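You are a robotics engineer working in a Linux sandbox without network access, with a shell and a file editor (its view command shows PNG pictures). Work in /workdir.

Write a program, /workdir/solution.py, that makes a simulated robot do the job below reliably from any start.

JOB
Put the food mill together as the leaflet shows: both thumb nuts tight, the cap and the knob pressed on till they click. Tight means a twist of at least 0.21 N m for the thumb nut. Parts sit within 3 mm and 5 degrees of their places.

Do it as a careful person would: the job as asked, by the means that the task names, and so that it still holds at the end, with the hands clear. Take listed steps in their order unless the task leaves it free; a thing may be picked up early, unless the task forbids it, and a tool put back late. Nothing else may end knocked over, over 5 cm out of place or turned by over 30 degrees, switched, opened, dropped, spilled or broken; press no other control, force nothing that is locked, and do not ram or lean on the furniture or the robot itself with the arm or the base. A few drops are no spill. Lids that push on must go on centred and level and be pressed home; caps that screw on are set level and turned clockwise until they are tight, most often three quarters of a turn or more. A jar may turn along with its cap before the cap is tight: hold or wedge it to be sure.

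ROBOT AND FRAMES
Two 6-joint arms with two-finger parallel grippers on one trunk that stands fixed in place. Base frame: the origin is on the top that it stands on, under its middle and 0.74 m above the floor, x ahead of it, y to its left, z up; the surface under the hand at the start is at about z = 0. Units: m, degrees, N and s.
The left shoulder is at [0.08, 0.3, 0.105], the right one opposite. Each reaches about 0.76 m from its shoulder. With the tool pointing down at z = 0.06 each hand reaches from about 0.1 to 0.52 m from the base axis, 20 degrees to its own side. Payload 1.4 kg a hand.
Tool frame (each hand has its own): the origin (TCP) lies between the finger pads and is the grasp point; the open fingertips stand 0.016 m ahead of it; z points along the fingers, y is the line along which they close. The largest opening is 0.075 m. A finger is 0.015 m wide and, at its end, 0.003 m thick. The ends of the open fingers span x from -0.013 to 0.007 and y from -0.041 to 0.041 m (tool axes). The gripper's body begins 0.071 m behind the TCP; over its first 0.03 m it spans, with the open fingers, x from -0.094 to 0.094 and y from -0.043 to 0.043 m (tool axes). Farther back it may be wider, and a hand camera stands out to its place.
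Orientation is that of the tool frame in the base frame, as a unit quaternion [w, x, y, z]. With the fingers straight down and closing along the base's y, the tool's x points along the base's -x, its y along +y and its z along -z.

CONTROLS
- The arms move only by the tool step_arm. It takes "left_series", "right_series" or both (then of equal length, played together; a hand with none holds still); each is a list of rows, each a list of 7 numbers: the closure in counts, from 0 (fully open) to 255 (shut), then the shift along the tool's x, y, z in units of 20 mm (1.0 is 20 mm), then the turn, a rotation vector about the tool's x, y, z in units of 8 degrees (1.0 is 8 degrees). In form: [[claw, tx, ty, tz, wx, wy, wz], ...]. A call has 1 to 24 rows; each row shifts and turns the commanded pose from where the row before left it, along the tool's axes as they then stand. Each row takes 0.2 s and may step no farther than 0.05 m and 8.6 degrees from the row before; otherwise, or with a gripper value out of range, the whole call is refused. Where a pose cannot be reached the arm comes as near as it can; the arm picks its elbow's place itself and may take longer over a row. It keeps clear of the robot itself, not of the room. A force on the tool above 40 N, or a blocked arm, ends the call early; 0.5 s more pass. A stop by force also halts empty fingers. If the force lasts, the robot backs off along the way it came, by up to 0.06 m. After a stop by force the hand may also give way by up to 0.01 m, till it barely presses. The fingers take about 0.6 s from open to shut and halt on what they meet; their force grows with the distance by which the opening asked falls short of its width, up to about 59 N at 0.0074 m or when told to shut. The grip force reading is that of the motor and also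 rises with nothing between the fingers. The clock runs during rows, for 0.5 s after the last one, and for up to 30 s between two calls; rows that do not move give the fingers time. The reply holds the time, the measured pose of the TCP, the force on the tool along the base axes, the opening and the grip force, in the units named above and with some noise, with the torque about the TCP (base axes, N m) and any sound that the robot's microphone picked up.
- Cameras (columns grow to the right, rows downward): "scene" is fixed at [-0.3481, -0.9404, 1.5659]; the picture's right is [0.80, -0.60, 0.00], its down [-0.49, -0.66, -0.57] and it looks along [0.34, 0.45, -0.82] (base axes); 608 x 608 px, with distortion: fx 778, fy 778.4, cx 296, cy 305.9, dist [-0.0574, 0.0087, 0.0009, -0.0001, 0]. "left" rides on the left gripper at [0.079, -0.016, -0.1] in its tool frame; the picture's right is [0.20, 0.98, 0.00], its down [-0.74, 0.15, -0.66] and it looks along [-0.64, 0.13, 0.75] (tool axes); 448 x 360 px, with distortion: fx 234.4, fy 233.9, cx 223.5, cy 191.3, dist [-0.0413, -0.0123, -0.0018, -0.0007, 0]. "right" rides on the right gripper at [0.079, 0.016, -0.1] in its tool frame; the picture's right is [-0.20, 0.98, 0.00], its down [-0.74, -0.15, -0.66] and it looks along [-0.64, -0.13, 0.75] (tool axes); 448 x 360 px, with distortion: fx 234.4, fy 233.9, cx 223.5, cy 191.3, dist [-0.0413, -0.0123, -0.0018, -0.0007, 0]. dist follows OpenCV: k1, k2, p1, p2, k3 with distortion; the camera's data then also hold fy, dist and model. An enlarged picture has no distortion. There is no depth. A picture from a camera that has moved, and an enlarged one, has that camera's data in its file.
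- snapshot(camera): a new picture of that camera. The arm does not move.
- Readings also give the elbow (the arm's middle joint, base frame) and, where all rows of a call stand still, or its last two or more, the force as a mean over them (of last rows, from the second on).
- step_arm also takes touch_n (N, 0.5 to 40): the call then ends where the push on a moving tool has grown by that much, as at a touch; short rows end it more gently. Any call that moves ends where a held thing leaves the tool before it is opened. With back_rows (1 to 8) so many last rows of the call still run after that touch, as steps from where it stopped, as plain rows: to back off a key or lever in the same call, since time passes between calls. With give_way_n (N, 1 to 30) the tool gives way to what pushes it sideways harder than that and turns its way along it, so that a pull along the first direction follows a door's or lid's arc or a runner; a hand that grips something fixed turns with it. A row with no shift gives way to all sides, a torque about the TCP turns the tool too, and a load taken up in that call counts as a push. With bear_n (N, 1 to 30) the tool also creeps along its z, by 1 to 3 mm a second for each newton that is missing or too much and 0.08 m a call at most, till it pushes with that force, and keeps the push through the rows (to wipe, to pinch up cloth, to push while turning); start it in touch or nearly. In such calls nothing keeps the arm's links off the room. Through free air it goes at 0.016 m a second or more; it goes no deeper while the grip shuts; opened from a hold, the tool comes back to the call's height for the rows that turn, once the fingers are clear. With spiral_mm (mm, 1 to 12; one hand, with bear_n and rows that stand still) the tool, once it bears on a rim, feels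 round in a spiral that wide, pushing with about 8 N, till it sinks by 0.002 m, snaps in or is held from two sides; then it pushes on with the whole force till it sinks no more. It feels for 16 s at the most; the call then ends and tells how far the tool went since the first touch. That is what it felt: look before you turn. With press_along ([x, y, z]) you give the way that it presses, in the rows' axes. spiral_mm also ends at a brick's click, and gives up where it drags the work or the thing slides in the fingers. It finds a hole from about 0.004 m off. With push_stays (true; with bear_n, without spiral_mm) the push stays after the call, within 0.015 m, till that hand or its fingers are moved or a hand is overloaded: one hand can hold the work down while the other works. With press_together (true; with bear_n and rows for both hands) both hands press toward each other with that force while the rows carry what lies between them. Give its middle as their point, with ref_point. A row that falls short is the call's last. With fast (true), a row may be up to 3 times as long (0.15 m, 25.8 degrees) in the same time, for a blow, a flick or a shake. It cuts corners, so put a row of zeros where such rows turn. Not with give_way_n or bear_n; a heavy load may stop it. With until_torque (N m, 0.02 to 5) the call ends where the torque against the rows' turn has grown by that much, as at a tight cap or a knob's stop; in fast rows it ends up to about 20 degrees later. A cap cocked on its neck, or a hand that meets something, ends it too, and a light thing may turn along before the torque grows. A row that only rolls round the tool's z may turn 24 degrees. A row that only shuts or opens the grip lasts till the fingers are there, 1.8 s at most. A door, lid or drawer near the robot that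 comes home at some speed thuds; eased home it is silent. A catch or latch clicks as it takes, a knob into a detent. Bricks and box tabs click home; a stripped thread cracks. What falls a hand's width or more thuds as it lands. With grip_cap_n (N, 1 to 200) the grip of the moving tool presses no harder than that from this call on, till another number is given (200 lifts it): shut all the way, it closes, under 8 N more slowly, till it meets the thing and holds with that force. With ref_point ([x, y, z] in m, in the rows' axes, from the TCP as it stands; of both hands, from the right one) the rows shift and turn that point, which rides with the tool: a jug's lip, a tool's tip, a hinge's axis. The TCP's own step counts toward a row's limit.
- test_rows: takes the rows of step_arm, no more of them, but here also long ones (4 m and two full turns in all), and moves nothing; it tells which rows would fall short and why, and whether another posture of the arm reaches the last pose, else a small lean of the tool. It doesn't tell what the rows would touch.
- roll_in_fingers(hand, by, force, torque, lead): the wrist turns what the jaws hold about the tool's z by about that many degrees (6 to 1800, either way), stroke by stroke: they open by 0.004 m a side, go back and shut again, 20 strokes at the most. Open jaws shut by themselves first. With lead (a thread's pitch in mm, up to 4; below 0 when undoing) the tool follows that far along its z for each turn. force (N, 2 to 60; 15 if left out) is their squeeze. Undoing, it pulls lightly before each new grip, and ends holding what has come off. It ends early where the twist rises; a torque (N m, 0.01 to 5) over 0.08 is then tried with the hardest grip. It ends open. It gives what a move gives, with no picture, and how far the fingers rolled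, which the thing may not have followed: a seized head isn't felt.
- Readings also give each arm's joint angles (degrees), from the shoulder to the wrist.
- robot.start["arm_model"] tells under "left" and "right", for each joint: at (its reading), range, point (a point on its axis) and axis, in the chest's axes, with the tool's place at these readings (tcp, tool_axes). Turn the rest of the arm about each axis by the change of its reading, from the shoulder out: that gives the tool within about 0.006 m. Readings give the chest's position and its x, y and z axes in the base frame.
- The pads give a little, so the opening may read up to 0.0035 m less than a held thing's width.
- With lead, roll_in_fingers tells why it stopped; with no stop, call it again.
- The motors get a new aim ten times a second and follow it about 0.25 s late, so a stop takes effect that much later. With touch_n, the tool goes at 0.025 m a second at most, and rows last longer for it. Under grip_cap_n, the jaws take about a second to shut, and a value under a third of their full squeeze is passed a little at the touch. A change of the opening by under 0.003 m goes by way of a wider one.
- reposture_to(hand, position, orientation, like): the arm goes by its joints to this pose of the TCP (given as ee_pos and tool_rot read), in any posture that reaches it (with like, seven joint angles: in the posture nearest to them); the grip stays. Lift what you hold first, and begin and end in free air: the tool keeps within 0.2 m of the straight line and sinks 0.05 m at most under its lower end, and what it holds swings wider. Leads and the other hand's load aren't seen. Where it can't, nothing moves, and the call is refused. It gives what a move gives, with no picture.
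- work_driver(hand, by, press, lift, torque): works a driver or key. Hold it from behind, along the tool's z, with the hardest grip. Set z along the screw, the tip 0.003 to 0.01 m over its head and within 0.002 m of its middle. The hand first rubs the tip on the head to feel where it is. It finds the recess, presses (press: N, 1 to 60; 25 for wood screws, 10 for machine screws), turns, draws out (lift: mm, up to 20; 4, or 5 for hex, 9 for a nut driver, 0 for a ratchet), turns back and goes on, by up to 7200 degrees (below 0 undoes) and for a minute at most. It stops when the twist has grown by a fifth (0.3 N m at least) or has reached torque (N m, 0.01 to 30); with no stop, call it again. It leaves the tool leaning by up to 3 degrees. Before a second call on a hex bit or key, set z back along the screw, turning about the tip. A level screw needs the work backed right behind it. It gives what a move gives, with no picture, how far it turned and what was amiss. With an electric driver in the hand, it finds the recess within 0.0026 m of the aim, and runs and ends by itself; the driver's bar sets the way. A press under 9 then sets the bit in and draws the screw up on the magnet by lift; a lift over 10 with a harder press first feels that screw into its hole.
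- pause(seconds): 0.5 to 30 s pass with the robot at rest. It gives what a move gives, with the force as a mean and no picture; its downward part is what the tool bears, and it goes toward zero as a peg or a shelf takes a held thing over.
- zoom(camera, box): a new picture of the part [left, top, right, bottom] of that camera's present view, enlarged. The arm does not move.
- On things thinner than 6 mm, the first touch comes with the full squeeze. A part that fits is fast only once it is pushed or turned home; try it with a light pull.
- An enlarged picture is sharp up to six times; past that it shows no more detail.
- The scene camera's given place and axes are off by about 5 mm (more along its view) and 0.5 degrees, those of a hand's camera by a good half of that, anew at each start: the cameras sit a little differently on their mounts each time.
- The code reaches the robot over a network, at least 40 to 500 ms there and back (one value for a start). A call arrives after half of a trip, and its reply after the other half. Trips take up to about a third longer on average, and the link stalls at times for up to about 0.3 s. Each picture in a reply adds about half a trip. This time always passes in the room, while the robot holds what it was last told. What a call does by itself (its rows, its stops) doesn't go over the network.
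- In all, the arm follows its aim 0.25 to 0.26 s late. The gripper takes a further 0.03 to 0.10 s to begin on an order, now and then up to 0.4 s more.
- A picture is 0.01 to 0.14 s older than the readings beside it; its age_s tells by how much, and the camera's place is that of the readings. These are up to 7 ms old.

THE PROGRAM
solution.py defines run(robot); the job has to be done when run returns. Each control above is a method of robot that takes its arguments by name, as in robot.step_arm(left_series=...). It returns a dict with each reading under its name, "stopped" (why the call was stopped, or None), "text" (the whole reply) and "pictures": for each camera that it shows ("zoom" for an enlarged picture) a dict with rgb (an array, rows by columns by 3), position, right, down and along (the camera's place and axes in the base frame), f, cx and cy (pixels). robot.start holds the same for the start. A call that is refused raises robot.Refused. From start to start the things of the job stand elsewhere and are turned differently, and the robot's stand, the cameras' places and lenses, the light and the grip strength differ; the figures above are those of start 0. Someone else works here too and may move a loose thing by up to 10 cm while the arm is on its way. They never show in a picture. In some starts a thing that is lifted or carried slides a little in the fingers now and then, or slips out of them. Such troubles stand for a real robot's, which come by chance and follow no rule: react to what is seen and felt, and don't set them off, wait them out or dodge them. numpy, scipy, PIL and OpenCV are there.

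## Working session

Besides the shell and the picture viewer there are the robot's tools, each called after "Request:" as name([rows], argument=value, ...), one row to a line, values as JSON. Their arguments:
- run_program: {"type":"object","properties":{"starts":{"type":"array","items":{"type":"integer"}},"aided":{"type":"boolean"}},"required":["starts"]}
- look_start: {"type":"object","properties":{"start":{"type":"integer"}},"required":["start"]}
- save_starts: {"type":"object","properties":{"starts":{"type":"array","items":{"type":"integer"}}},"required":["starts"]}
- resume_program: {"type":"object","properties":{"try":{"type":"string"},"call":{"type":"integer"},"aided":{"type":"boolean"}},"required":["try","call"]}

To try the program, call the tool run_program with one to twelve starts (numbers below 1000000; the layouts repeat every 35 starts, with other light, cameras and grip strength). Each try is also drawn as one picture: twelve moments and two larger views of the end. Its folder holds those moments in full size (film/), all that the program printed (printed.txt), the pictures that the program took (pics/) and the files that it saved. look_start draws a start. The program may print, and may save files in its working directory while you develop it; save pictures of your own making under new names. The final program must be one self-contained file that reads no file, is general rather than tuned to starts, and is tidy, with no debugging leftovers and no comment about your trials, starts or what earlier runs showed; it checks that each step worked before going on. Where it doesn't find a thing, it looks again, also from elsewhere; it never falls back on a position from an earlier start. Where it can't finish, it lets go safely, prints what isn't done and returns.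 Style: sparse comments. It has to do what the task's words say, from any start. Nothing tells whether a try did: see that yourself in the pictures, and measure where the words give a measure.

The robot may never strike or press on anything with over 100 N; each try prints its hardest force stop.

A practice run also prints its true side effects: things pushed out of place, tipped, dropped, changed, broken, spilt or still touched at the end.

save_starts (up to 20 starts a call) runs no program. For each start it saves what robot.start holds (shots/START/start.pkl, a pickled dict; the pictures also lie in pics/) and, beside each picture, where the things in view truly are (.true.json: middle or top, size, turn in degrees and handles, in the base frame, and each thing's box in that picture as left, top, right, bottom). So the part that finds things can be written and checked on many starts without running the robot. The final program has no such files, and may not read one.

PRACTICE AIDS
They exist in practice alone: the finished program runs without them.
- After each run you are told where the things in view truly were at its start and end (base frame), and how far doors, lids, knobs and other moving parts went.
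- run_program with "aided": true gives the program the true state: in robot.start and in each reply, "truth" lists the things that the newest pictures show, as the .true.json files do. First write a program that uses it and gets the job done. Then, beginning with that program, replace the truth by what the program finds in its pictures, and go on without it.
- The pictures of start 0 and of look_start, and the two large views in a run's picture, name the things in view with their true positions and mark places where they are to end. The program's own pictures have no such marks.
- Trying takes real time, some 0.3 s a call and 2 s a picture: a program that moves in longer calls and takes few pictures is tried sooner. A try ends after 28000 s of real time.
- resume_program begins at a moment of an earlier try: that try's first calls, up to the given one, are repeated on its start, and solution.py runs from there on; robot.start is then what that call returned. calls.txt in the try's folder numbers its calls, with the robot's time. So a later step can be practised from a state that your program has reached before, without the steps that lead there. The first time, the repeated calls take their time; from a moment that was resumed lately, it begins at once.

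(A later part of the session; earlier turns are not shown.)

```bash
cd /workdir && cat src/85_hands.py
```

```text
# ---------------------------------------------------------------- picking up and putting down

STANDS = 0.01       # the height of the stands on which bridge and crank lie ready


def travel_time(arm, q):
    return abs((q - arm.q) * [1.5, 1, 1, 1, 1, 0.7]).max(-1)


class Hands(Survey):
    """Takes parts up and puts them down."""

    def __init__(self, robot):
        super().__init__(robot)
        self.mounted, self.origin = [], None

    def on_stack(self, part):
        x, y, z = abs(move(inv(self.foot.T), part.middle))
        return x < 0.125 and y < 0.08 and z > FOOT_TOP * MM

    def close_ups(self, point, radius):
        """Whole and enlarged views of a place, from two sides."""
        wholes, zooms = [], []
        for arm in sorted(self.arms, key=lambda arm: abs(norm((point - arm.base)[:2]) - 0.15)):
            if len(zooms) < 2 and arm not in self.loads and self.park(self.other(arm)):
                space = self.space(arm)
                q, cameras = self.outlooks(arm, space, point, 0.15 + radius, 0.34 + radius, radius + 0.02)
                rays = cameras[:, :3, 3] - point
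                costs = travel_time(arm, q) + 5 * norm(rays, axis=1) + 2 * abs(angle(rays, UP) - 40 * DEG)
                for _ in range(min(len(q), 5)):
                    crowded = sum(6 * np.maximum(40 * DEG - angle(rays, v.T[:3, 3] - point), 0) for v in zooms)
                    k = (costs + crowded).argmin()
                    costs[k] += 100
                    if len(zooms) < 2 and self.go(arm, q[k], space):
                        wholes.append(self.tint(self.snap(arm)))
                        zooms += [self.tint(view) for view in [self.zoom(arm, point, radius + 0.025)] if view]
        return wholes, zooms

    def set_on_ground(self, part, views):
        """Depth is what the pictures tell least well; the ground under the part tells it better."""
        up, dots = UP * np.sign(part.T[2, 2]), part.mesh.dots(4 * MM)
        if angle(part.T[:3, 2], up) < 5 * DEG:
            carry([part], spin(np.cross(part.T[:3, 2], up), part.middle))
        P = move(part.T, dots)
        gaps = np.array([(P[:, 2] - edge(self.floor, np.ones((5, 5))).ravel()[cells(P)]).min() for edge in (cv2.dilate, cv2.erode)])
        gap = np.clip(0, *(gaps - STANDS * (part.kind in ('bridge', 'crank') and gaps[0] > 4 * MM)))
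        ray = np.mean([unit(view.T[:3, 3] - part.middle) for view in views], axis=0)
        log('ground', gaps / MM) if abs(gap) > 3 * MM else None  # DEV
        if abs(gap) < 7 * MM:
            carry([part], shift(-gap * ray / ray[2]))

    def inspect(self, part):
        """Measures the part from close by. Gives whether it is there, and the pictures of its surroundings."""
        wholes, views = self.close_ups(part.middle, part.mesh.radius)
        self.carve(wholes)
        if not views:
            return False, wholes
        others, poses, lying = self.standing([part]), [part.T], not self.on_stack(part)
        for view in views:
            view.unknown = view.flags
        if lying:
            attitudes = np.vstack([way[3] for way in LOOKS[part.kind][1]])
            if part.mesh.radius > 0.04:
                attitudes = turn(2, degrees(-12, 13, 2)) @ pose(part.T[:3, :3], [0, 0, 0])
            poses += [T for _, T in self.guesses(part.kind, attitudes, part.middle[:2], views)]
        found, likeness = self.recognise(part.kind, poses, views, others)
        log('inspect', part.kind, float(likeness), found.middle, (found.middle - part.middle) / MM, float(angle(found.T[:3, 2], UP) / DEG))  # DEV
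        keep_fit(views, [found], others, 'inspect')  # DEV
        if likeness < 0.45:
            return False, wholes
        part.T = found.T
        if lying:
            self.set_on_ground(part, views)
        return True, wholes

    def locate(self, kind, choose):
        """A loose part of this kind, freshly measured; None if it is nowhere to be found. choose ranks several."""
        place, views = None, []
        for effort in range(6):
            spare = [b for b in self.parts if b.kind == kind and b not in self.mounted]
            if spare:
                part = min(spare, key=choose)
                there, wholes = self.inspect(part)
                if there:
                    return part
                self.parts.remove(part)
                place, views = part.middle, views + wholes
            spots = self.spots()
            nearby = place is not None and effort < 2
            spots = spots[norm(spots[:, :2] - place[:2], axis=1) < 0.14] if nearby else spots
            self.ceiling = 0.07
            try:
                for arm in self.arms:
                    if len(spots) and norm(spots - arm.base, axis=1).min() < 0.35 and self.park(self.other(arm)):
                        views += self.tour(arm, spots, 4 if nearby else 9, [v.T for v in views])
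            finally:
                self.ceiling = 0.0
            self.take_stock(views, place if nearby else None)
            log('searched', kind, effort, len(views), self.missing())  # DEV
        return None

    def resting_places(self, part, space):
        """Poses in which the part stands free on level ground, the handiest first."""
        points = part.mesh.points
        base = norm(points[points[:, 2] < 2 * MM, :2] - part.mesh.middle[:2], axis=1).max()
        free = (space.heights < self.floor + MM) & ((self.unseen < self.floor + MM) | self.shadow([part]))
        room = sum(cv2.distanceTransform(np.uint8(free & (abs(self.floor - z) < MM)), cv2.DIST_L2, 5) * CELL
                   for z in (0, BOARD_TOP * MM))
        fits = np.argwhere(room[::5, ::5] > min(base, 0.05) + 0.014) * 5
        spots = np.c_[CORNER + CELL * fits, self.floor[tuple(fits.T)]]
        reach = np.array([norm(spots[:, :2] - arm.base[:2], axis=1) for arm in self.arms])
        costs = (abs(reach - 0.3).sum(0) + 0.4 * norm(spots - part.middle, axis=1) + (reach.min(0) < 0.17)
                 - 4 * np.minimum(room[tuple(fits.T)] - base, 0.04))
        chosen = []
        for spot in spots[np.argsort(costs)]:
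            if len(chosen) < 8 and all(norm(spot - other) > 0.06 for other in chosen):
                chosen.append(spot)
        yaws = {24: ROUND[:1], 48: ROUND[:1], 2: ROUND[:12:2], 1: ROUND[::3]}[len(GRIPS[part.kind].turns)]
        rests = each(shift(np.reshape(chosen, (-1, 3))), yaws @ shift(-part.mesh.middle * [1, 1, 0]))
        return rests[space.over(rests, part.mesh.dots(7 * MM), 6 * MM) > -MM]

    def plan(self, part, seat, scatter):
        """Arm, equivalent pose and grasp to take the part with, where it goes next, and whether that is its seat."""
        kind, grip, starts, small = part.kind, GRIPS[part.kind], holds(part), part.mesh.radius < 0.032
        self.squeeze = None
        spaces = [Space(self.heights([part]), arm, self.other(arm), self.other(arm).parked) for arm in self.arms]
        takes = np.array([rate(space, kind, starts, self.clearance(part), 12) for space in spaces]) + grip.costs
        if takes.min() > 8 or scatter > 1:
            self.squeeze = part.middle
            bold = [Space(self.heights([part]), arm, self.other(arm), self.other(arm).parked) for arm in self.arms]
            takes = np.array([rate(b, kind, starts, self.clearance(part), 12, s) for b, s in zip(bold, spaces)]) + grip.costs
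        takes += scatter * rng.random(takes.shape)
        gives = np.array([rate(space, kind, each(seat.frame(), seat.turns), seat.travel, seat.lean) for space in spaces])
        gives += grip.seat_costs + seat.costs()[:, None]

        def cheapest(gives):
            total = takes.min(1) + gives.min(1)
            a, n = np.unravel_index(total.argmin(), total.shape)
            return total[a, n], self.arms[a], starts[takes[a, :, n].argmin()], grip.grasps[n], gives[a, :, n].argmin()

        best, arm, start, grasp, k = cheapest(gives)
        plan = arm, start, grasp, seat.turns[k], True
        log('direct', kind, float(best), arm.name, float(takes.min()), float(gives.min()))  # DEV
        tips = [0] + [9, -9, 18, -18] * bool(small) + [90, -90] * bool(small and part.T[2, 2] < -0.3)
        for rest in self.resting_places(part, spaces[0]) if best > 12 and np.isfinite(takes.min()) else []:
            rests = each(rest, grip.turns[:24])
            onward = (np.array([rate(space, kind, rests).min(0) for space in spaces]) + grip.costs + gives.min(1)).min()
            extra = np.tile([onward + abs(tip) / 6 if abs(tip) < 45 else 30 for tip in tips], len(rests))
            if np.isfinite(extra).any():
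                drops = each(rests, turn(1, np.multiply(tips, DEG)))
                drops = rise(rest[2, 3] - move(drops, part.mesh.points)[..., 2].min(1)) @ drops
                cost, arm, start, grasp, k = cheapest(np.array([rate(s, kind, drops) for s in spaces]) + extra[:, None])
                if 0.6 * cost + 5 < best:
                    best, plan = 0.6 * cost + 5, (arm, start, grasp, drops[k], False)
                if best < 0.6 * takes.min() + 12:
                    break
        log('plan', kind, float(best), plan[0].name, plan[4], 'pitch', float(angle(plan[2][:3, 2], -UP) / DEG), plan[2][:3, 3], self.squeeze)  # DEV
        if not np.isfinite(best):
            raise Trouble(f'there is no way to grasp the {kind}')
        return plan

    def clearance(self, part):
        """How far the part has to be raised before it can be moved sideways."""
        low = move(part.T, part.mesh.points)[:, 2].min() + (0.056 if part.kind == 'hopper' else 0)
        return max(0.03, (0.17 - low) * self.on_stack(part))

    def follow(self, arm, tools, pivots=None, hinge=None, pace=0.3, **options):
        """Goes through these tool poses, leaning outward where the arm has to."""
        hinges = None if hinge is None else np.tile(hinge, (len(tools), 1))
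        q, _ = arm.lean(tools, tools[:, :3, 3] if pivots is None else pivots, 30, hinges)
        if np.isnan(q).any():
            raise Trouble('a pose is out of reach')
        return arm.glide(q, pace, **options)

    def back_off(self, arm, distance=0.045):
        self.follow(arm, arm.tool() @ rise(-np.linspace(0, distance, 6)[1:]), pace=0.4)

    def lift(self, arm, height):
        self.follow(arm, rise(np.linspace(0, height, 9)[1:]) @ arm.tool(), pace=0.35)

    def opening(self, arm, part, tool):
        """As wide as there is room to open the fingers around the part."""
        grip, space = GRIPS[part.kind], self.space(arm, [part])
        for width in np.linspace(grip.opening, grip.width + 7 * MM, 4):
            if space.over(rise(2 * MM)[None] @ tool, arm.hand(width).dots(9 * MM), 2 * MM)[0] > 0:
                break
        return width

    def take_away(self, part):
        """Notes that the ground is bare where the part lay, but for the stands that some lie on."""
        under = self.shadow([part])
        self.unseen[under] = np.minimum(self.unseen, self.floor + STANDS * (part.kind in ('bridge', 'crank')))[under]
        self.parts.remove(part)

    def approach(self, arm, tool, what):
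        """Brings the hand to a little behind this pose."""
        behind = tool @ rise(-0.045)
        q, lean = arm.lean(behind[None], behind[None, :3, 3], 22)
        if not np.isfinite(lean[0]) or not self.go(arm, q[0]):
            raise Trouble(f'there is no free way to the {what}')

    def grasps(self, arm, kind):
        return max(GRIPS[kind].width - 5 * MM, 1.1 * MM) < arm.width < GRIPS[kind].width + 3.5 * MM

    def own_view(self, arm, part):
        return part.mesh.radius < 0.06 and self.zoom(arm, part.middle, part.mesh.radius + 0.02) or self.snap(arm)

    def pick(self, arm, part, grasp):
        others = self.standing([part])
        self.park(self.other(arm))
        arm.grip(self.opening(arm, part, part.T @ grasp))
        self.approach(arm, part.T @ grasp, part.kind)
        view, before = self.tint(self.own_view(arm, part)), part.T
        carry([part], best_step([part], [view], others, lattice(7 * MM, MM), 1.3 * MM))
        freedoms = [loose([part], part.middle, [2, 2, 0.3], [0.1, 0.1, 1.5]), depth_free(view, part.middle)]
        align([(view, part)], freedoms, (2.5, 1.2), others)
        likeness = self.likeness(part, [view], others)
        log('pregrasp', part.kind, float(likeness), (part.T - before)[:3, 3] / MM, freedoms[1].x / MM)  # DEV
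        keep_fit([view], [part], others, 'pregrasp')  # DEV
        if likeness < 0.28:
            part.T = before
            raise Trouble(f'the {part.kind} is no longer where it was')
        tool = part.T @ grasp
        way = np.linspace(arm.q, arm.solve(tool), 4)[1:]
        if np.isnan(way).any() or self.space(arm).from_robot(way).min() < 0.045 and not arm.allows(way):
            raise Trouble(f'the arm cannot get at the {part.kind} this way')
        self.follow(arm, tool @ rise(-np.linspace(0.035, 0.008, 4)))
        arm.settle(tool @ rise(-0.008), sideways=1.5 * MM, height=3 * MM, tries=1)
        arm.settle(tool, sideways=MM, height=0.9 * MM, tries=3)
        log('at grasp', (arm.tool() - tool)[:3, 3] / MM, arm.force)  # DEV
        if norm((arm.tool() - tool)[:3, 3]) > 4 * MM:
            self.back_off(arm)
            raise Trouble(f'the fingers are blocked at the {part.kind}')
        arm.grip(0, grip_cap_n=200)
        log('gripped', arm.width / MM, (arm.tool() - tool)[:3, 3] / MM)  # DEV
        if not self.grasps(arm, part.kind):
            arm.grip(self.opening(arm, part, tool))
            self.back_off(arm)
            raise Trouble(f'the fingers missed the {part.kind}')
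        height, self.origin = self.clearance(part), self.origin if self.on_stack(part) else part.T
        self.take_away(part)
        # The jaws centre the part and square it; it can only be off in the plane of the pads.
        off = inv(arm.tool()) @ tool
        self.loads[arm] = Body(part.mesh, shift(off[:3, 3] * [1, 0, 1]) @ turn(1, rotvec(off)[1]) @ inv(grasp), part.kind)
        self.lift(arm, height)
        self.check_hold(arm)

    def held(self, arm):
        load = self.loads[arm]
        return Body(load.mesh, arm.tool() @ load.T, load.kind)

    def let_go(self, arm):
        """Opens the fingers and draws them back; gives the part."""
        part = self.held(arm)
        arm.relax()
        arm.grip(self.opening(arm, part, arm.tool()))
        del self.loads[arm]
        self.parts.append(part)
        self.back_off(arm)
        return part

    def find_spin(self, part, views, others):
        """Parts with ears, blades or an arm may have turned about their own axis."""
        if part.kind in ('hopper', 'paddle', 'crank'):
            spins = part.T @ turn(2, degrees(-24, 24.1, 0.75)) @ inv(part.T)
            carry([part], best_step([part], views, others, lattice(MM, MM), 1.3 * MM, spins))

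    def find_in_hand(self, arm, part, views, others):
        """Finds how the part has slid and tipped between the pads; gives the freedom that it has there."""
        if not self.grasps(arm, part.kind):
            raise Slip(f'the {part.kind} has slipped out of the fingers')
        pivot, axes = arm.tool()[:3, 3], arm.tool()[:3, :3]
        tips = degrees(-27, 28, 3) if part.mesh.radius < 0.06 else degrees(-12, 12.1, 1)
        motions = np.array([spin(tip * axes[:, 1], pivot) for tip in tips])
        shifts = lattice(8 * MM, MM, [-MM, 0, MM]) @ axes[:, [0, 2, 1]].T
        carry([part], best_step([part], views, others, shifts, 1.3 * MM, motions))
        self.find_spin(part, views, others)
        thin = GRIPS[part.kind].width < 5 * MM
        return loose([part], pivot, [2, 1 + thin, 2], [1 + 2 * thin, 3, 1 + 2 * thin], axes)

    def check_hold(self, arm):
        part, others = self.held(arm), self.standing()
        view, before = self.own_view(arm, part), part.T
        freedoms = [self.find_in_hand(arm, part, [view], others), depth_free(view, part.middle)]
        fit = agreement(align([(view, part)], freedoms, (3, 1.8, 1), others, count=150))
        log('in hand', part.kind, float(fit), 'moved', (part.T - before)[:3, 3] / MM, rotvec(inv(arm.tool()) @ part.T @ inv(before) @ arm.tool()) / DEG, freedoms[1].x / MM)  # DEV
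        keep_fit([view], [part], others, 'hand')  # DEV
        if fit > 0.35:
            self.loads[arm].T = inv(arm.tool()) @ part.T

    def put_down(self, arm, goal):
        load = self.loads[arm]
        above = rise(0.03) @ goal @ inv(load.T)
        q, lean = arm.lean(above[None], above[None, :3, 3], 20)
        if not np.isfinite(lean[0]) or not self.go(arm, q[0]):
            raise Trouble(f'there is no free way to put the {load.kind} down')
        self.check_hold(arm)
        self.follow(arm, rise(np.linspace(0.02, 0.005, 3)) @ goal @ inv(load.T))
        arm.settle(goal @ inv(load.T), sideways=3 * MM, height=MM, tries=3)
        self.let_go(arm)

    def lay_aside(self, arm):
        """Puts the held part back where it lay, or else in a free place."""
        part, space = self.held(arm), self.space(arm)
        goals = np.vstack([self.origin[None], each(self.resting_places(part, space), GRIPS[part.kind].turns[:24])])
        q = arm.solve(goals @ inv(self.loads[arm].T))
        for goal in goals[space.clear(q, 2 * MM, under=-2 * MM)][:6]:
            try:
                return self.put_down(arm, goal)
            except Slip:
                raise
            except Trouble:
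                if arm not in self.loads:
                    return
        raise Trouble(f'there is no place to put the {part.kind} down')
```

```bash
cd /workdir && cat src/90_job.py
```

```text
# ---------------------------------------------------------------- the job

class Seat:
    """Where a part goes (mm): its place on the host, how far it slides on, how high over the seat it is clear of all."""

    def __init__(self, job, kind, host, x, z, travel, clear, sight):
        self.job, self.kind, self.host_kind, self.place = job, kind, host, shift([x * MM, 0, z * MM])
        self.travel, self.clear, self.sight = travel * MM, clear * MM, sight * MM
        self.turns = {'hopper': HALVES, 'bridge': HALVES, 'paddle': QUARTERS, 'crank': QUARTERS}.get(kind, ROUND)
        self.lean = 2 if kind == 'nut' else 8                                           # degrees, while it enters
        self.wobble = (9 if kind in ('nut', 'crank') else 4.5) * DEG                    # till it is fastened
        self.wiggle = {'hopper': 1.2, 'bridge': 1.2, 'crank': 22}.get(kind, 0) * DEG    # helps it on
        xs = [-ROD_X, ROD_X] if kind in ('hopper', 'bridge') else [0]
        self.mouths = np.array([[x, 0, 56 * (kind == 'hopper')] for x in xs]) * MM

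    def host(self):
        return next(b for b in [self.job.foot] + self.job.mounted if b.kind == self.host_kind)

    def frame(self):
        return self.host().T @ self.place

    def marks(self, T):
        """Where to look at the part in this pose."""
        return move(T, self.mouths + (len(self.mouths) == 1) * SHAPES[self.kind].middle / 2)

    def costs(self):
        """The crank is best set along the bridge, which then bears it when the knob is pressed on."""
        return 3.0 * (self.kind == 'crank') * abs(each(self.frame(), self.turns)[:, :3, 0] @ self.job.foot.T[:3, 1])


# In the leaflet's order. The knob goes before the cap, which the crank could lever off while the knob is pressed on.
STEPS = [('tube', 'foot', -ROD_X, 28, 125.2, 140, 55), ('tube', 'foot', ROD_X, 28, 125.2, 140, 55),
         ('bowl', 'foot', 0, 28, 10, 32, 125), ('hopper', 'foot', 0, 67, 30.2, 46, 55),
         ('sieve', 'hopper', 0, 3, 12, 70, 95), ('paddle', 'sieve', 0, 3, 20.5, 68, 95),
         ('bush', 'paddle', 0, 25.3, 62, 74, 55), ('bridge', 'foot', 0, 126, 27.2, 47, 55),
         ('nut', 'foot', -ROD_X, 136, 17.2, 32, 45), ('nut', 'foot', ROD_X, 136, 17.2, 32, 45),
         ('crank', 'paddle', 0, 65, 22.4, 35, 75), ('knob', 'crank', 62.4, 10.9, 20, 33, 50),
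         ('cap', 'paddle', 0, 76, 11.4, 26, 45)]
NUT_PLAY = 8 * MM       # a nut drops freely to this height over its seat; there the thread begins


class Job(Hands):
    home = None         # where the scene camera last saw the foot

    def stack(self):
        return [self.foot] + self.mounted

    def find_stack(self):
        """Fits the stack to the scene camera's picture, in case it has been pushed or moved."""
        stack, others = self.stack(), self.standing() + [self.held(arm) for arm in self.loads]
        self.home = self.foot.T if self.home is None else self.home
        carry(stack, self.home @ inv(self.foot.T))
        view, fits = self.zoom(None, self.foot.middle, 0.24), []
        for widely in (False, True) if view and Outline(view, self.foot, others).share > 0.25 else ():
            if widely:
                poses, shifts = self.home @ turn(2, degrees(-60, 61, 2.5)), lattice(0.12, 3 * MM)
                score = votes(view, FOOT, poses, shifts, 3 * MM, view.mask(view.obstacles(())))
                m, k = np.unravel_index(score.argmax(), score.shape)
                carry(stack, shift(shifts[k]) @ poses[m] @ inv(self.foot.T))
            level = loose(stack, self.foot.middle, [3, 3, 0.01], [0.01, 0.01, 2])
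            fits.append((agreement(align([(view, b) for b in stack], [level], (5, 3, 1.5), others)) - 0.15 * widely, self.foot.T))
            if fits[-1][0] > 0.55:
                break
        fit, T = max(fits + [(0.4, self.home)], key=lambda found: found[0])
        log('stack', [round(f, 2) for f, _ in fits], (T - self.home)[:2, 3] / MM, rotvec(T @ inv(self.home))[2] / DEG)  # DEV
        if norm((T - self.home)[:3, 3]) > 5 * MM:
            carry(stack, self.home @ inv(self.foot.T))
            self.unseen = np.where(self.shadow(stack), self.floor, self.unseen)
        carry(stack, T @ inv(self.foot.T))
        self.home = T

    def watch(self, arm, seat, scatter=0.0):
        """Brings this arm's camera to where it has the seat in view, from another side than the working hand's."""
        worker, marks = self.other(arm), seat.marks(seat.frame() @ rise(seat.travel))
        point = marks.mean(0) + UP * max(0.12 - marks[0, 2], 0) * (seat.kind != 'bowl')
        space = Space(stamp(self.heights(), [self.held(a) for a in self.loads]), arm, worker)
        q, cameras = self.outlooks(arm, space, point, 0.24, 0.62, 0.13)
        rays, own = cameras[:, :3, 3] - point, (worker.tool() @ worker.lens)[:3, 3] - point
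        slope = 45 if seat.kind in ('sieve', 'paddle', 'bowl') else 68
        costs = (4 * norm(rays, axis=1) + 2 * abs(angle(rays, UP) - slope * DEG) - np.sin(angle(rays, own))
                 + 40 * np.maximum(0.07 - space.from_robot(q), 0) + 0.4 * travel_time(arm, q)
                 + scatter * (angle(rays, (arm.tool() @ arm.lens)[:3, 3] - point) < 20 * DEG))
        order = np.argsort(costs)[:30]
        blocked = [1 - np.mean([self.open_to(cameras[k], mark, 0.015, arm) for mark in marks]) for k in order]
        any(self.go(arm, q[k], space) for k in order[np.argsort(costs[order] + 3 * np.array(blocked))][:4])

    def measure(self, arm, part, seat):
        """Fits part and stack, as this arm has them, to enlarged pictures from all cameras. Gives how well the part fits."""
        stack, marks, others = self.stack(), seat.marks(part.T), self.standing([part]) + [part]
        own, *foreign = [list(filter(None, [self.zoom(eye, mark, seat.sight) for mark in marks]))
                         for eye in (arm, self.other(arm), None)]
        own += [self.snap(arm)] if not own or part.mesh.radius > 0.06 else []
        foreign = list(filter(None, foreign))
        views, holding, before = sum(foreign, own), arm in self.loads, part.T
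        carry(stack + [part] * (not holding), best_step(stack, own, others, lattice(7 * MM, 0.75 * MM), MM))
        for group in foreign:
            carry(group, self.foot.T @ inv(self.home))
            shifts = lattice((6 if group[0].arm else 3) * MM, 0.75 * MM) @ group[0].T[:3, :3].T
            step = best_step(stack, group, others, shifts, MM)
            carry(group, inv(step))
        if holding:
            freedoms = [self.find_in_hand(arm, part, views, others)]
        else:
            carry([part], best_step([part], views, others, lattice(7 * MM, MM, np.arange(-3, 13) * MM), 1.3 * MM))
            self.find_spin(part, views, others)
            freedoms = [loose([part], part.T[:3, 3], 2, 2)]
        freedoms += [loose(group, group[0].T[:3, 3], 1.5, 0.3) for group in foreign]
        freedoms.append(loose(stack, np.mean(marks, 0), [2, 2, 1], [0.15, 0.15, 1]))
        if seat.host() is not self.foot:
            if seat.kind in ('crank', 'knob'):
                self.find_spin(seat.host(), views, others)
            freedoms.append(loose([seat.host()], seat.host().T[:3, 3], [0.5, 0.5, 0.3], [1, 1, 6]))
        outlines = align([(v, b) for v in views for b in stack + [part]], freedoms, (3, 1.8, 1), others, count=150)
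        fit, backdrop = (agreement([o for o in outlines if (o.body is part) == wanted]) for wanted in (True, False))
        log('measure', part.kind, [len(g) for g in [own] + foreign], float(fit), float(backdrop), 'moved', (part.T - before)[:3, 3] / MM, rotvec(inv(arm.tool()) @ part.T @ inv(before) @ arm.tool()) / DEG, 'st', np.round((self.foot.T - self.home)[:3, 3] / MM, 1))  # DEV
        keep_fit(views, stack + [part], others, 'measure')  # DEV
        if holding:
            if backdrop < 0.3 or fit < 0.22:
                raise Trouble(f'the {part.kind} or the mill is not where it should be')
            self.loads[arm].T = inv(arm.tool()) @ part.T
        return fit

    def course(self, arm, seat, twist, heights, nudges=np.eye(4)):
        """The postures in which the held part is at these heights over its seat."""
        poses = seat.frame() @ rise(np.atleast_1d(heights)) @ nudges @ twist
        hinges = poses[:, :3, 0] if seat.kind == 'bridge' else None
        q, _ = arm.lean(poses @ inv(self.loads[arm].T), move(poses, seat.mouths.mean(0)), 25, hinges)
        if np.isnan(q).any():
            raise Trouble(f'the seat of the {seat.kind} is out of reach')
        return q

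    def offset(self, seat, part):
        """How far the part's holes are beside their axes at most, and how high they are over the seat."""
        P = move(inv(seat.frame()) @ part.T, seat.mouths)
        return min(norm((P - seat.mouths * way)[:, :2], axis=1).max() for way in (1, -1)), (P - seat.mouths)[:, 2]

    def height(self, arm, seat):
        return self.offset(seat, self.held(arm))[1].max()

    def slide(self, arm, seat, twist, height, pace=0.15):
        now = self.offset(seat, self.held(arm))[1].mean()
        arm.glide(self.course(arm, seat, twist, np.linspace(now, height, int(abs(now - height) / (4 * MM)) + 2)[1:]), pace)
        return self.height(arm, seat)

    def hover(self, arm, seat, twist):
        self.find_stack()
        if not self.go(arm, self.course(arm, seat, twist, seat.clear)[0]):
            raise Trouble(f'there is no free way to the seat of the {seat.kind}')
        self.watch(self.other(arm), seat)
        self.measure(arm, self.held(arm), seat)
        self.slide(arm, seat, twist, seat.travel + 4 * MM, 0.25)
        checkpoint(self, 'hover_' + seat.kind, arm, seat, twist)  # DEV

    def line_up(self, arm, seat, twist):
        """Brings the held part just over its guide."""
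        for attempt in range(3):
            self.measure(arm, self.held(arm), seat)
            beside, heights = self.offset(seat, self.held(arm))
            tool = arm.tool(self.course(arm, seat, twist, seat.travel + 3 * MM)[0])
            error = arm.settle(tool, move(self.loads[arm].T, seat.mouths), 0.6 * MM, 2.5 * MM, 4)
            log('line up', beside / MM, (heights - seat.travel) / MM, 'settled', error / MM)  # DEV
            if beside < 4 * MM and error < 1.5 * MM:
                return

    def rub(self, arm, seat, twist, height, reach):
        """Bears lightly on the held part and draws it to and fro across its guide; gives its height."""
        phase = np.linspace(0, 1, 24)
        across = turn(2, np.pi * (phase + 2 * rng.random()))[:, :3, 0] * reach * np.sin(7 * np.pi * phase)[:, None]
        nudges = shift(across) @ turn(2, seat.wiggle * np.sin(4 * np.pi * phase))
        arm.trace(self.course(arm, seat, twist, height - 5 * MM, nudges))
        log('rubbed', height / MM, self.height(arm, seat) / MM, self.offset(seat, self.held(arm))[0] / MM, arm.force)  # DEV
        return self.height(arm, seat)

    def descend(self, arm, seat, twist, bottom):
        """Slides the held part down its guide and rubs it free where it catches; gives the height that it gets to."""
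        height, rubs = seat.travel, 0
        while rubs < (3 if height > bottom + 4.5 * MM else 1):
            goal = max(height - max(8 * MM, 0.8 * (seat.travel - height)), bottom - 4 * MM)
            height = self.slide(arm, seat, twist, goal, 0.08 if height > seat.travel - 4 * MM else 0.15)
            log('slid', goal / MM, height / MM, self.offset(seat, self.held(arm))[0] / MM, arm.force)  # DEV
            if height > max(goal + 4.5 * MM, bottom + 2 * MM):
                caught, height = height, self.rub(arm, seat, twist, height, (4 + 1.5 * rubs) * MM)
                rubs = 0 if height < caught - 2.5 * MM else rubs + 1
            if height < bottom + 2 * MM:
                break
        return height

    def lower(self, arm, seat, twist, bottom=0.0):
        for attempt in range(3):
            self.line_up(arm, seat, twist)
            height = self.descend(arm, seat, twist, bottom)
            if height > bottom + 3 * MM or seat.kind == 'nut':
                self.measure(arm, self.held(arm), seat)
                height = self.height(arm, seat)
                log('reached', height / MM)  # DEV
            if height < bottom + 3.5 * MM:
                return
            self.slide(arm, seat, twist, seat.travel + 4 * MM, 0.2)
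            self.watch(self.other(arm), seat, 2)
        raise Trouble(f'the {seat.kind} does not go down onto its seat')

    def clicked(self):
        return bool(self.sounds) and self.sounds[-1] != 'pop'

    def press_on(self, arm, seat, twist):
        self.sounds.clear()
        self.lower(arm, seat, twist, seat.travel - 8 * MM)
        for depth in np.arange(5, 36, 6) * MM:
            if not self.clicked():
                height = self.slide(arm, seat, twist, -depth, 0.12)
                log('pressed', depth / MM, height / MM, arm.force)  # DEV
        arm.relax()
        if not self.clicked():
            raise Trouble(f'the {seat.kind} does not click home')

    def seated(self, arm, seat, part, bottom=0.0):
        """Looks, if in doubt also from another side, whether the part is down on its seat."""
        for attempt in range(2):
            if attempt:
                self.watch(self.other(arm), seat, 2)
            fit = self.measure(arm, part, seat)
            beside, heights = self.offset(seat, part)
            tilt = angle(part.T[:3, 2], self.foot.T[:3, 2])
            log('seated?', seat.kind, float(fit), beside / MM, heights / MM, float(tilt / DEG))  # DEV
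            if fit > 0.3 and beside < 4 * MM and abs(heights - bottom).max() < 3 * MM + bottom / 4 and tilt < seat.wobble:
                return True
        return False

    def insert(self, arm, seat, twist):
        """Sets the held part on its seat and lets go of it. Gives the part if it is well seated."""
        self.hover(arm, seat, twist)
        pressed, bottom = seat.kind in ('cap', 'knob'), NUT_PLAY * (seat.kind == 'nut')
        if pressed:
            self.press_on(arm, seat, twist)
        else:
            self.lower(arm, seat, twist, bottom)
        part = self.let_go(arm)
        if not (self.clicked() if pressed else self.seated(arm, seat, part, bottom)):
            raise Trouble(f'the {seat.kind} is not well seated')
        if len(GRIPS[part.kind].turns) > 4:
            part.T = part.T @ turn(2, np.arctan2(*(self.foot.T[:3, 0] @ part.T[:3, 1::-1])))
        self.mounted.append(part)
        return part

    def drop_load(self, arm, seat):
        """Notes where a part that left the fingers is likely to be, and draws the hand away."""
        part = self.held(arm)
        del self.loads[arm]
        arm.grip(GRIPS[part.kind].opening)
        self.lift(arm, self.clearance(part))
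        beside, heights = self.offset(seat, part)
        ground = self.floor.ravel()[cells(part.middle)]
        carry([part], rise(-heights.mean() if beside < 0.01 else ground - move(part.T, part.mesh.points)[:, 2].min()))
        self.parts.append(part)

    def recover(self, seat, twist, keep):
        """Draws the hands away from the mill. A part that is still held is kept or laid aside."""
        for arm in list(self.loads):
            try:
                if not self.grasps(arm, self.loads[arm].kind):
                    raise Slip
                beside, heights = self.offset(seat, self.held(arm))
                if twist is not None and beside < 0.015 and heights.min() < seat.clear - 3 * MM:
                    self.slide(arm, seat, twist, seat.clear, 0.2)
                self.park(self.other(arm))
                if keep:
                    self.park(arm)
                else:
                    self.lay_aside(arm)
            except Slip:
                self.drop_load(arm, seat)

    def mount(self, seat):
        """Fetches a part and sets it on its seat, by way of a rest if it has to be gripped anew."""
        part, twist, troubles, upset, fresh = None, None, 0, False, True
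        for attempt in range(14):
            try:
                if upset:
                    self.recover(seat, twist, fresh and twist is not None)
                upset, fresh = False, not self.loads
                if fresh:
                    twist = None
                    part = self.locate(seat.kind, lambda b: norm(b.middle - seat.frame()[:3, 3]) - self.on_stack(b))
                    if part is None:
                        break
                    arm, part.T, grasp, goal, final = self.plan(part, seat, troubles / 2)
                    self.pick(arm, part, grasp)
                    if not final:
                        self.put_down(arm, goal)
                        continue
                    twist = goal
                return self.insert(arm, seat, twist)
            except Trouble as trouble:
                log('TROUBLE', trouble)  # DEV
                upset, troubles = True, troubles + 1
        self.recover(seat, twist, False)
        raise Trouble(f'the {seat.kind} ' + ('could not be put on' if part else 'is not to be found'))

    def stroke(self, arm, seat, nut):
        """The longest run of postures in which this hand turns clockwise about the nut."""
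        space, runs = Space(self.heights([nut]), arm, self.other(arm), self.other(arm).parked), [(0, np.zeros((0, 6)))]
        for pitch in (0, -6, 6, -12, -18):
            grasp = rise(0.012) @ DOWN @ turn(1, pitch * DEG) @ rise(-0.011)
            q = arm.solve(seat.frame() @ turn(2, degrees(360, -361, -7.5)) @ grasp)
            ok = arm.leeway(q) > 3
            ok[ok] = space.clear(q[ok], 2 * MM, 0.05, under=0) & (space.from_robot(q[ok]) > 0.015)
            runs += [(b - a - abs(pitch) / 2, q[a:b]) for a, b in np.flatnonzero(np.diff(np.r_[0, ok, 0])).reshape(-1, 2)]
        return max(runs, key=lambda run: run[0])[1]

    def grip_nut(self, arm, path, at, force):
        """Opens, goes back to this posture of the stroke and grips."""
        arm.grip(0.05)
        arm.anchor()
        now = abs(path - arm.q).max(1).argmin()
        if now != at:
            arm.glide(path[np.linspace(now, at, abs(now - at) + 1).astype(int)[1:]], 2.7, fast=True)
        arm.settle(arm.tool(path[at]), sideways=1.5 * MM, height=2 * MM, tries=1 + (force > 20))
        arm.grip(0, grip_cap_n=force)
        if not self.grasps(arm, 'nut'):
            raise Trouble('the fingers missed the nut')

    def tighten(self, arm, seat, path):
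        """Turns on in small steps with a hard grip, till the wrist's lag and its torque both show a firm twist."""
        self.grip_nut(arm, path, len(path) // 3, 200)
        start, axis = arm.tool(), seat.frame()
        for turned in degrees(3, 31, 2.5):
            arm.trace(np.array([arm.solve(spin(-turned * axis[:3, 2], axis[:3, 3]) @ start)] * 3))
            lag = abs(arm.aim - arm.reading)[5]
            log('tighten', turned / DEG, lag / DEG, arm.moment[2], true('nut'))  # DEV
            if lag > 3.2 * DEG and arm.moment[2] > 0.42 or lag > 4.8 * DEG:
                arm.relax()
                return True
        return False

    def screw_down(self, seat, nut):
        """Runs the nut down stroke by stroke and tightens it."""
        for attempt in range(4):
            self.find_stack()
            arm = max(self.arms, key=lambda a: len(self.stroke(a, seat, nut)) - 10 * norm((a.base - nut.middle)[:2]))
            try:
                path, tight = self.stroke(arm, seat, nut), False
                if len(path) < 6:
                    raise Trouble('no hand can turn the nut')
                self.park(self.other(arm))
                arm.grip(0.05)
                self.approach(arm, arm.tool(path[len(path) // 2]), 'nut')
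                self.measure(arm, nut, seat)
                path = max(self.stroke(arm, seat, nut), path[:6], key=len)
                log('stroke', arm.name, len(path))  # DEV
                self.follow(arm, arm.tool(path[len(path) // 2]) @ rise(-np.linspace(0.035, 0, 5)))
                for _ in range(420 // len(path)):
                    self.grip_nut(arm, path, 0, 15)
                    reply = arm.glide(path[1:], 2.7, fast=True, until_torque=0.15)
                    log('turned', np.round((inv(seat.frame()) @ arm.tool())[:3, 3] / MM, 1), arm.moment[2], true('nut'))  # DEV
                    tight = reply['stopped'] and self.tighten(arm, seat, path)
                    if tight:
                        break
            except Trouble as trouble:
                log('TROUBLE', trouble)  # DEV
            arm.grip(0.05, grip_cap_n=200)
            self.back_off(arm)
            if tight:
                carry([nut], seat.frame() @ rise(MM) @ inv(nut.T))
                if self.seated(arm, seat, nut):
                    return
        raise Trouble('a thumb nut is not tight')

    def assemble(self):
        self.get_bearings()
        log('parts', *[f'{b.kind}{b.middle}' for b in self.parts])  # DEV
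        for step in STEPS:
            self.do(Seat(self, *step))

    def do(self, seat):
        checkpoint(self, f'step{len(self.mounted)}')  # DEV
        log('=== step', len(self.mounted), seat.kind)  # DEV
        part = self.mount(seat)
        if seat.kind == 'nut':
            self.screw_down(seat, part)
        log('TRUE', true(seat.kind))  # DEV

    def stand_clear(self):
        """Lays down whatever is held and draws both arms back."""
        for arm in self.arms:
            for action in ([self.lay_aside] if arm in self.loads else []) + [self.park]:
                try:
                    action(arm)
                except Trouble as trouble:
                    print(f'While standing clear: {trouble}.')


def run(robot):
    robot = Tape(robot)  # DEV
    job = Job(robot)
    try:
        job.assemble()
    except (Trouble, robot.Refused) as trouble:
        left = [step[0] for step in STEPS[len(job.mounted):]]
        print(f'Not done: {trouble}. Parts still to be put on: {", ".join(left) or "none"}.')
        log('GAVE UP', trouble)  # DEV
    except Exception:  # DEV
        import traceback; log(traceback.format_exc()); print('FAILED')  # DEV
    else:
        print('The food mill is put together.')
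    job.stand_clear()
    log('END')  # DEV
```

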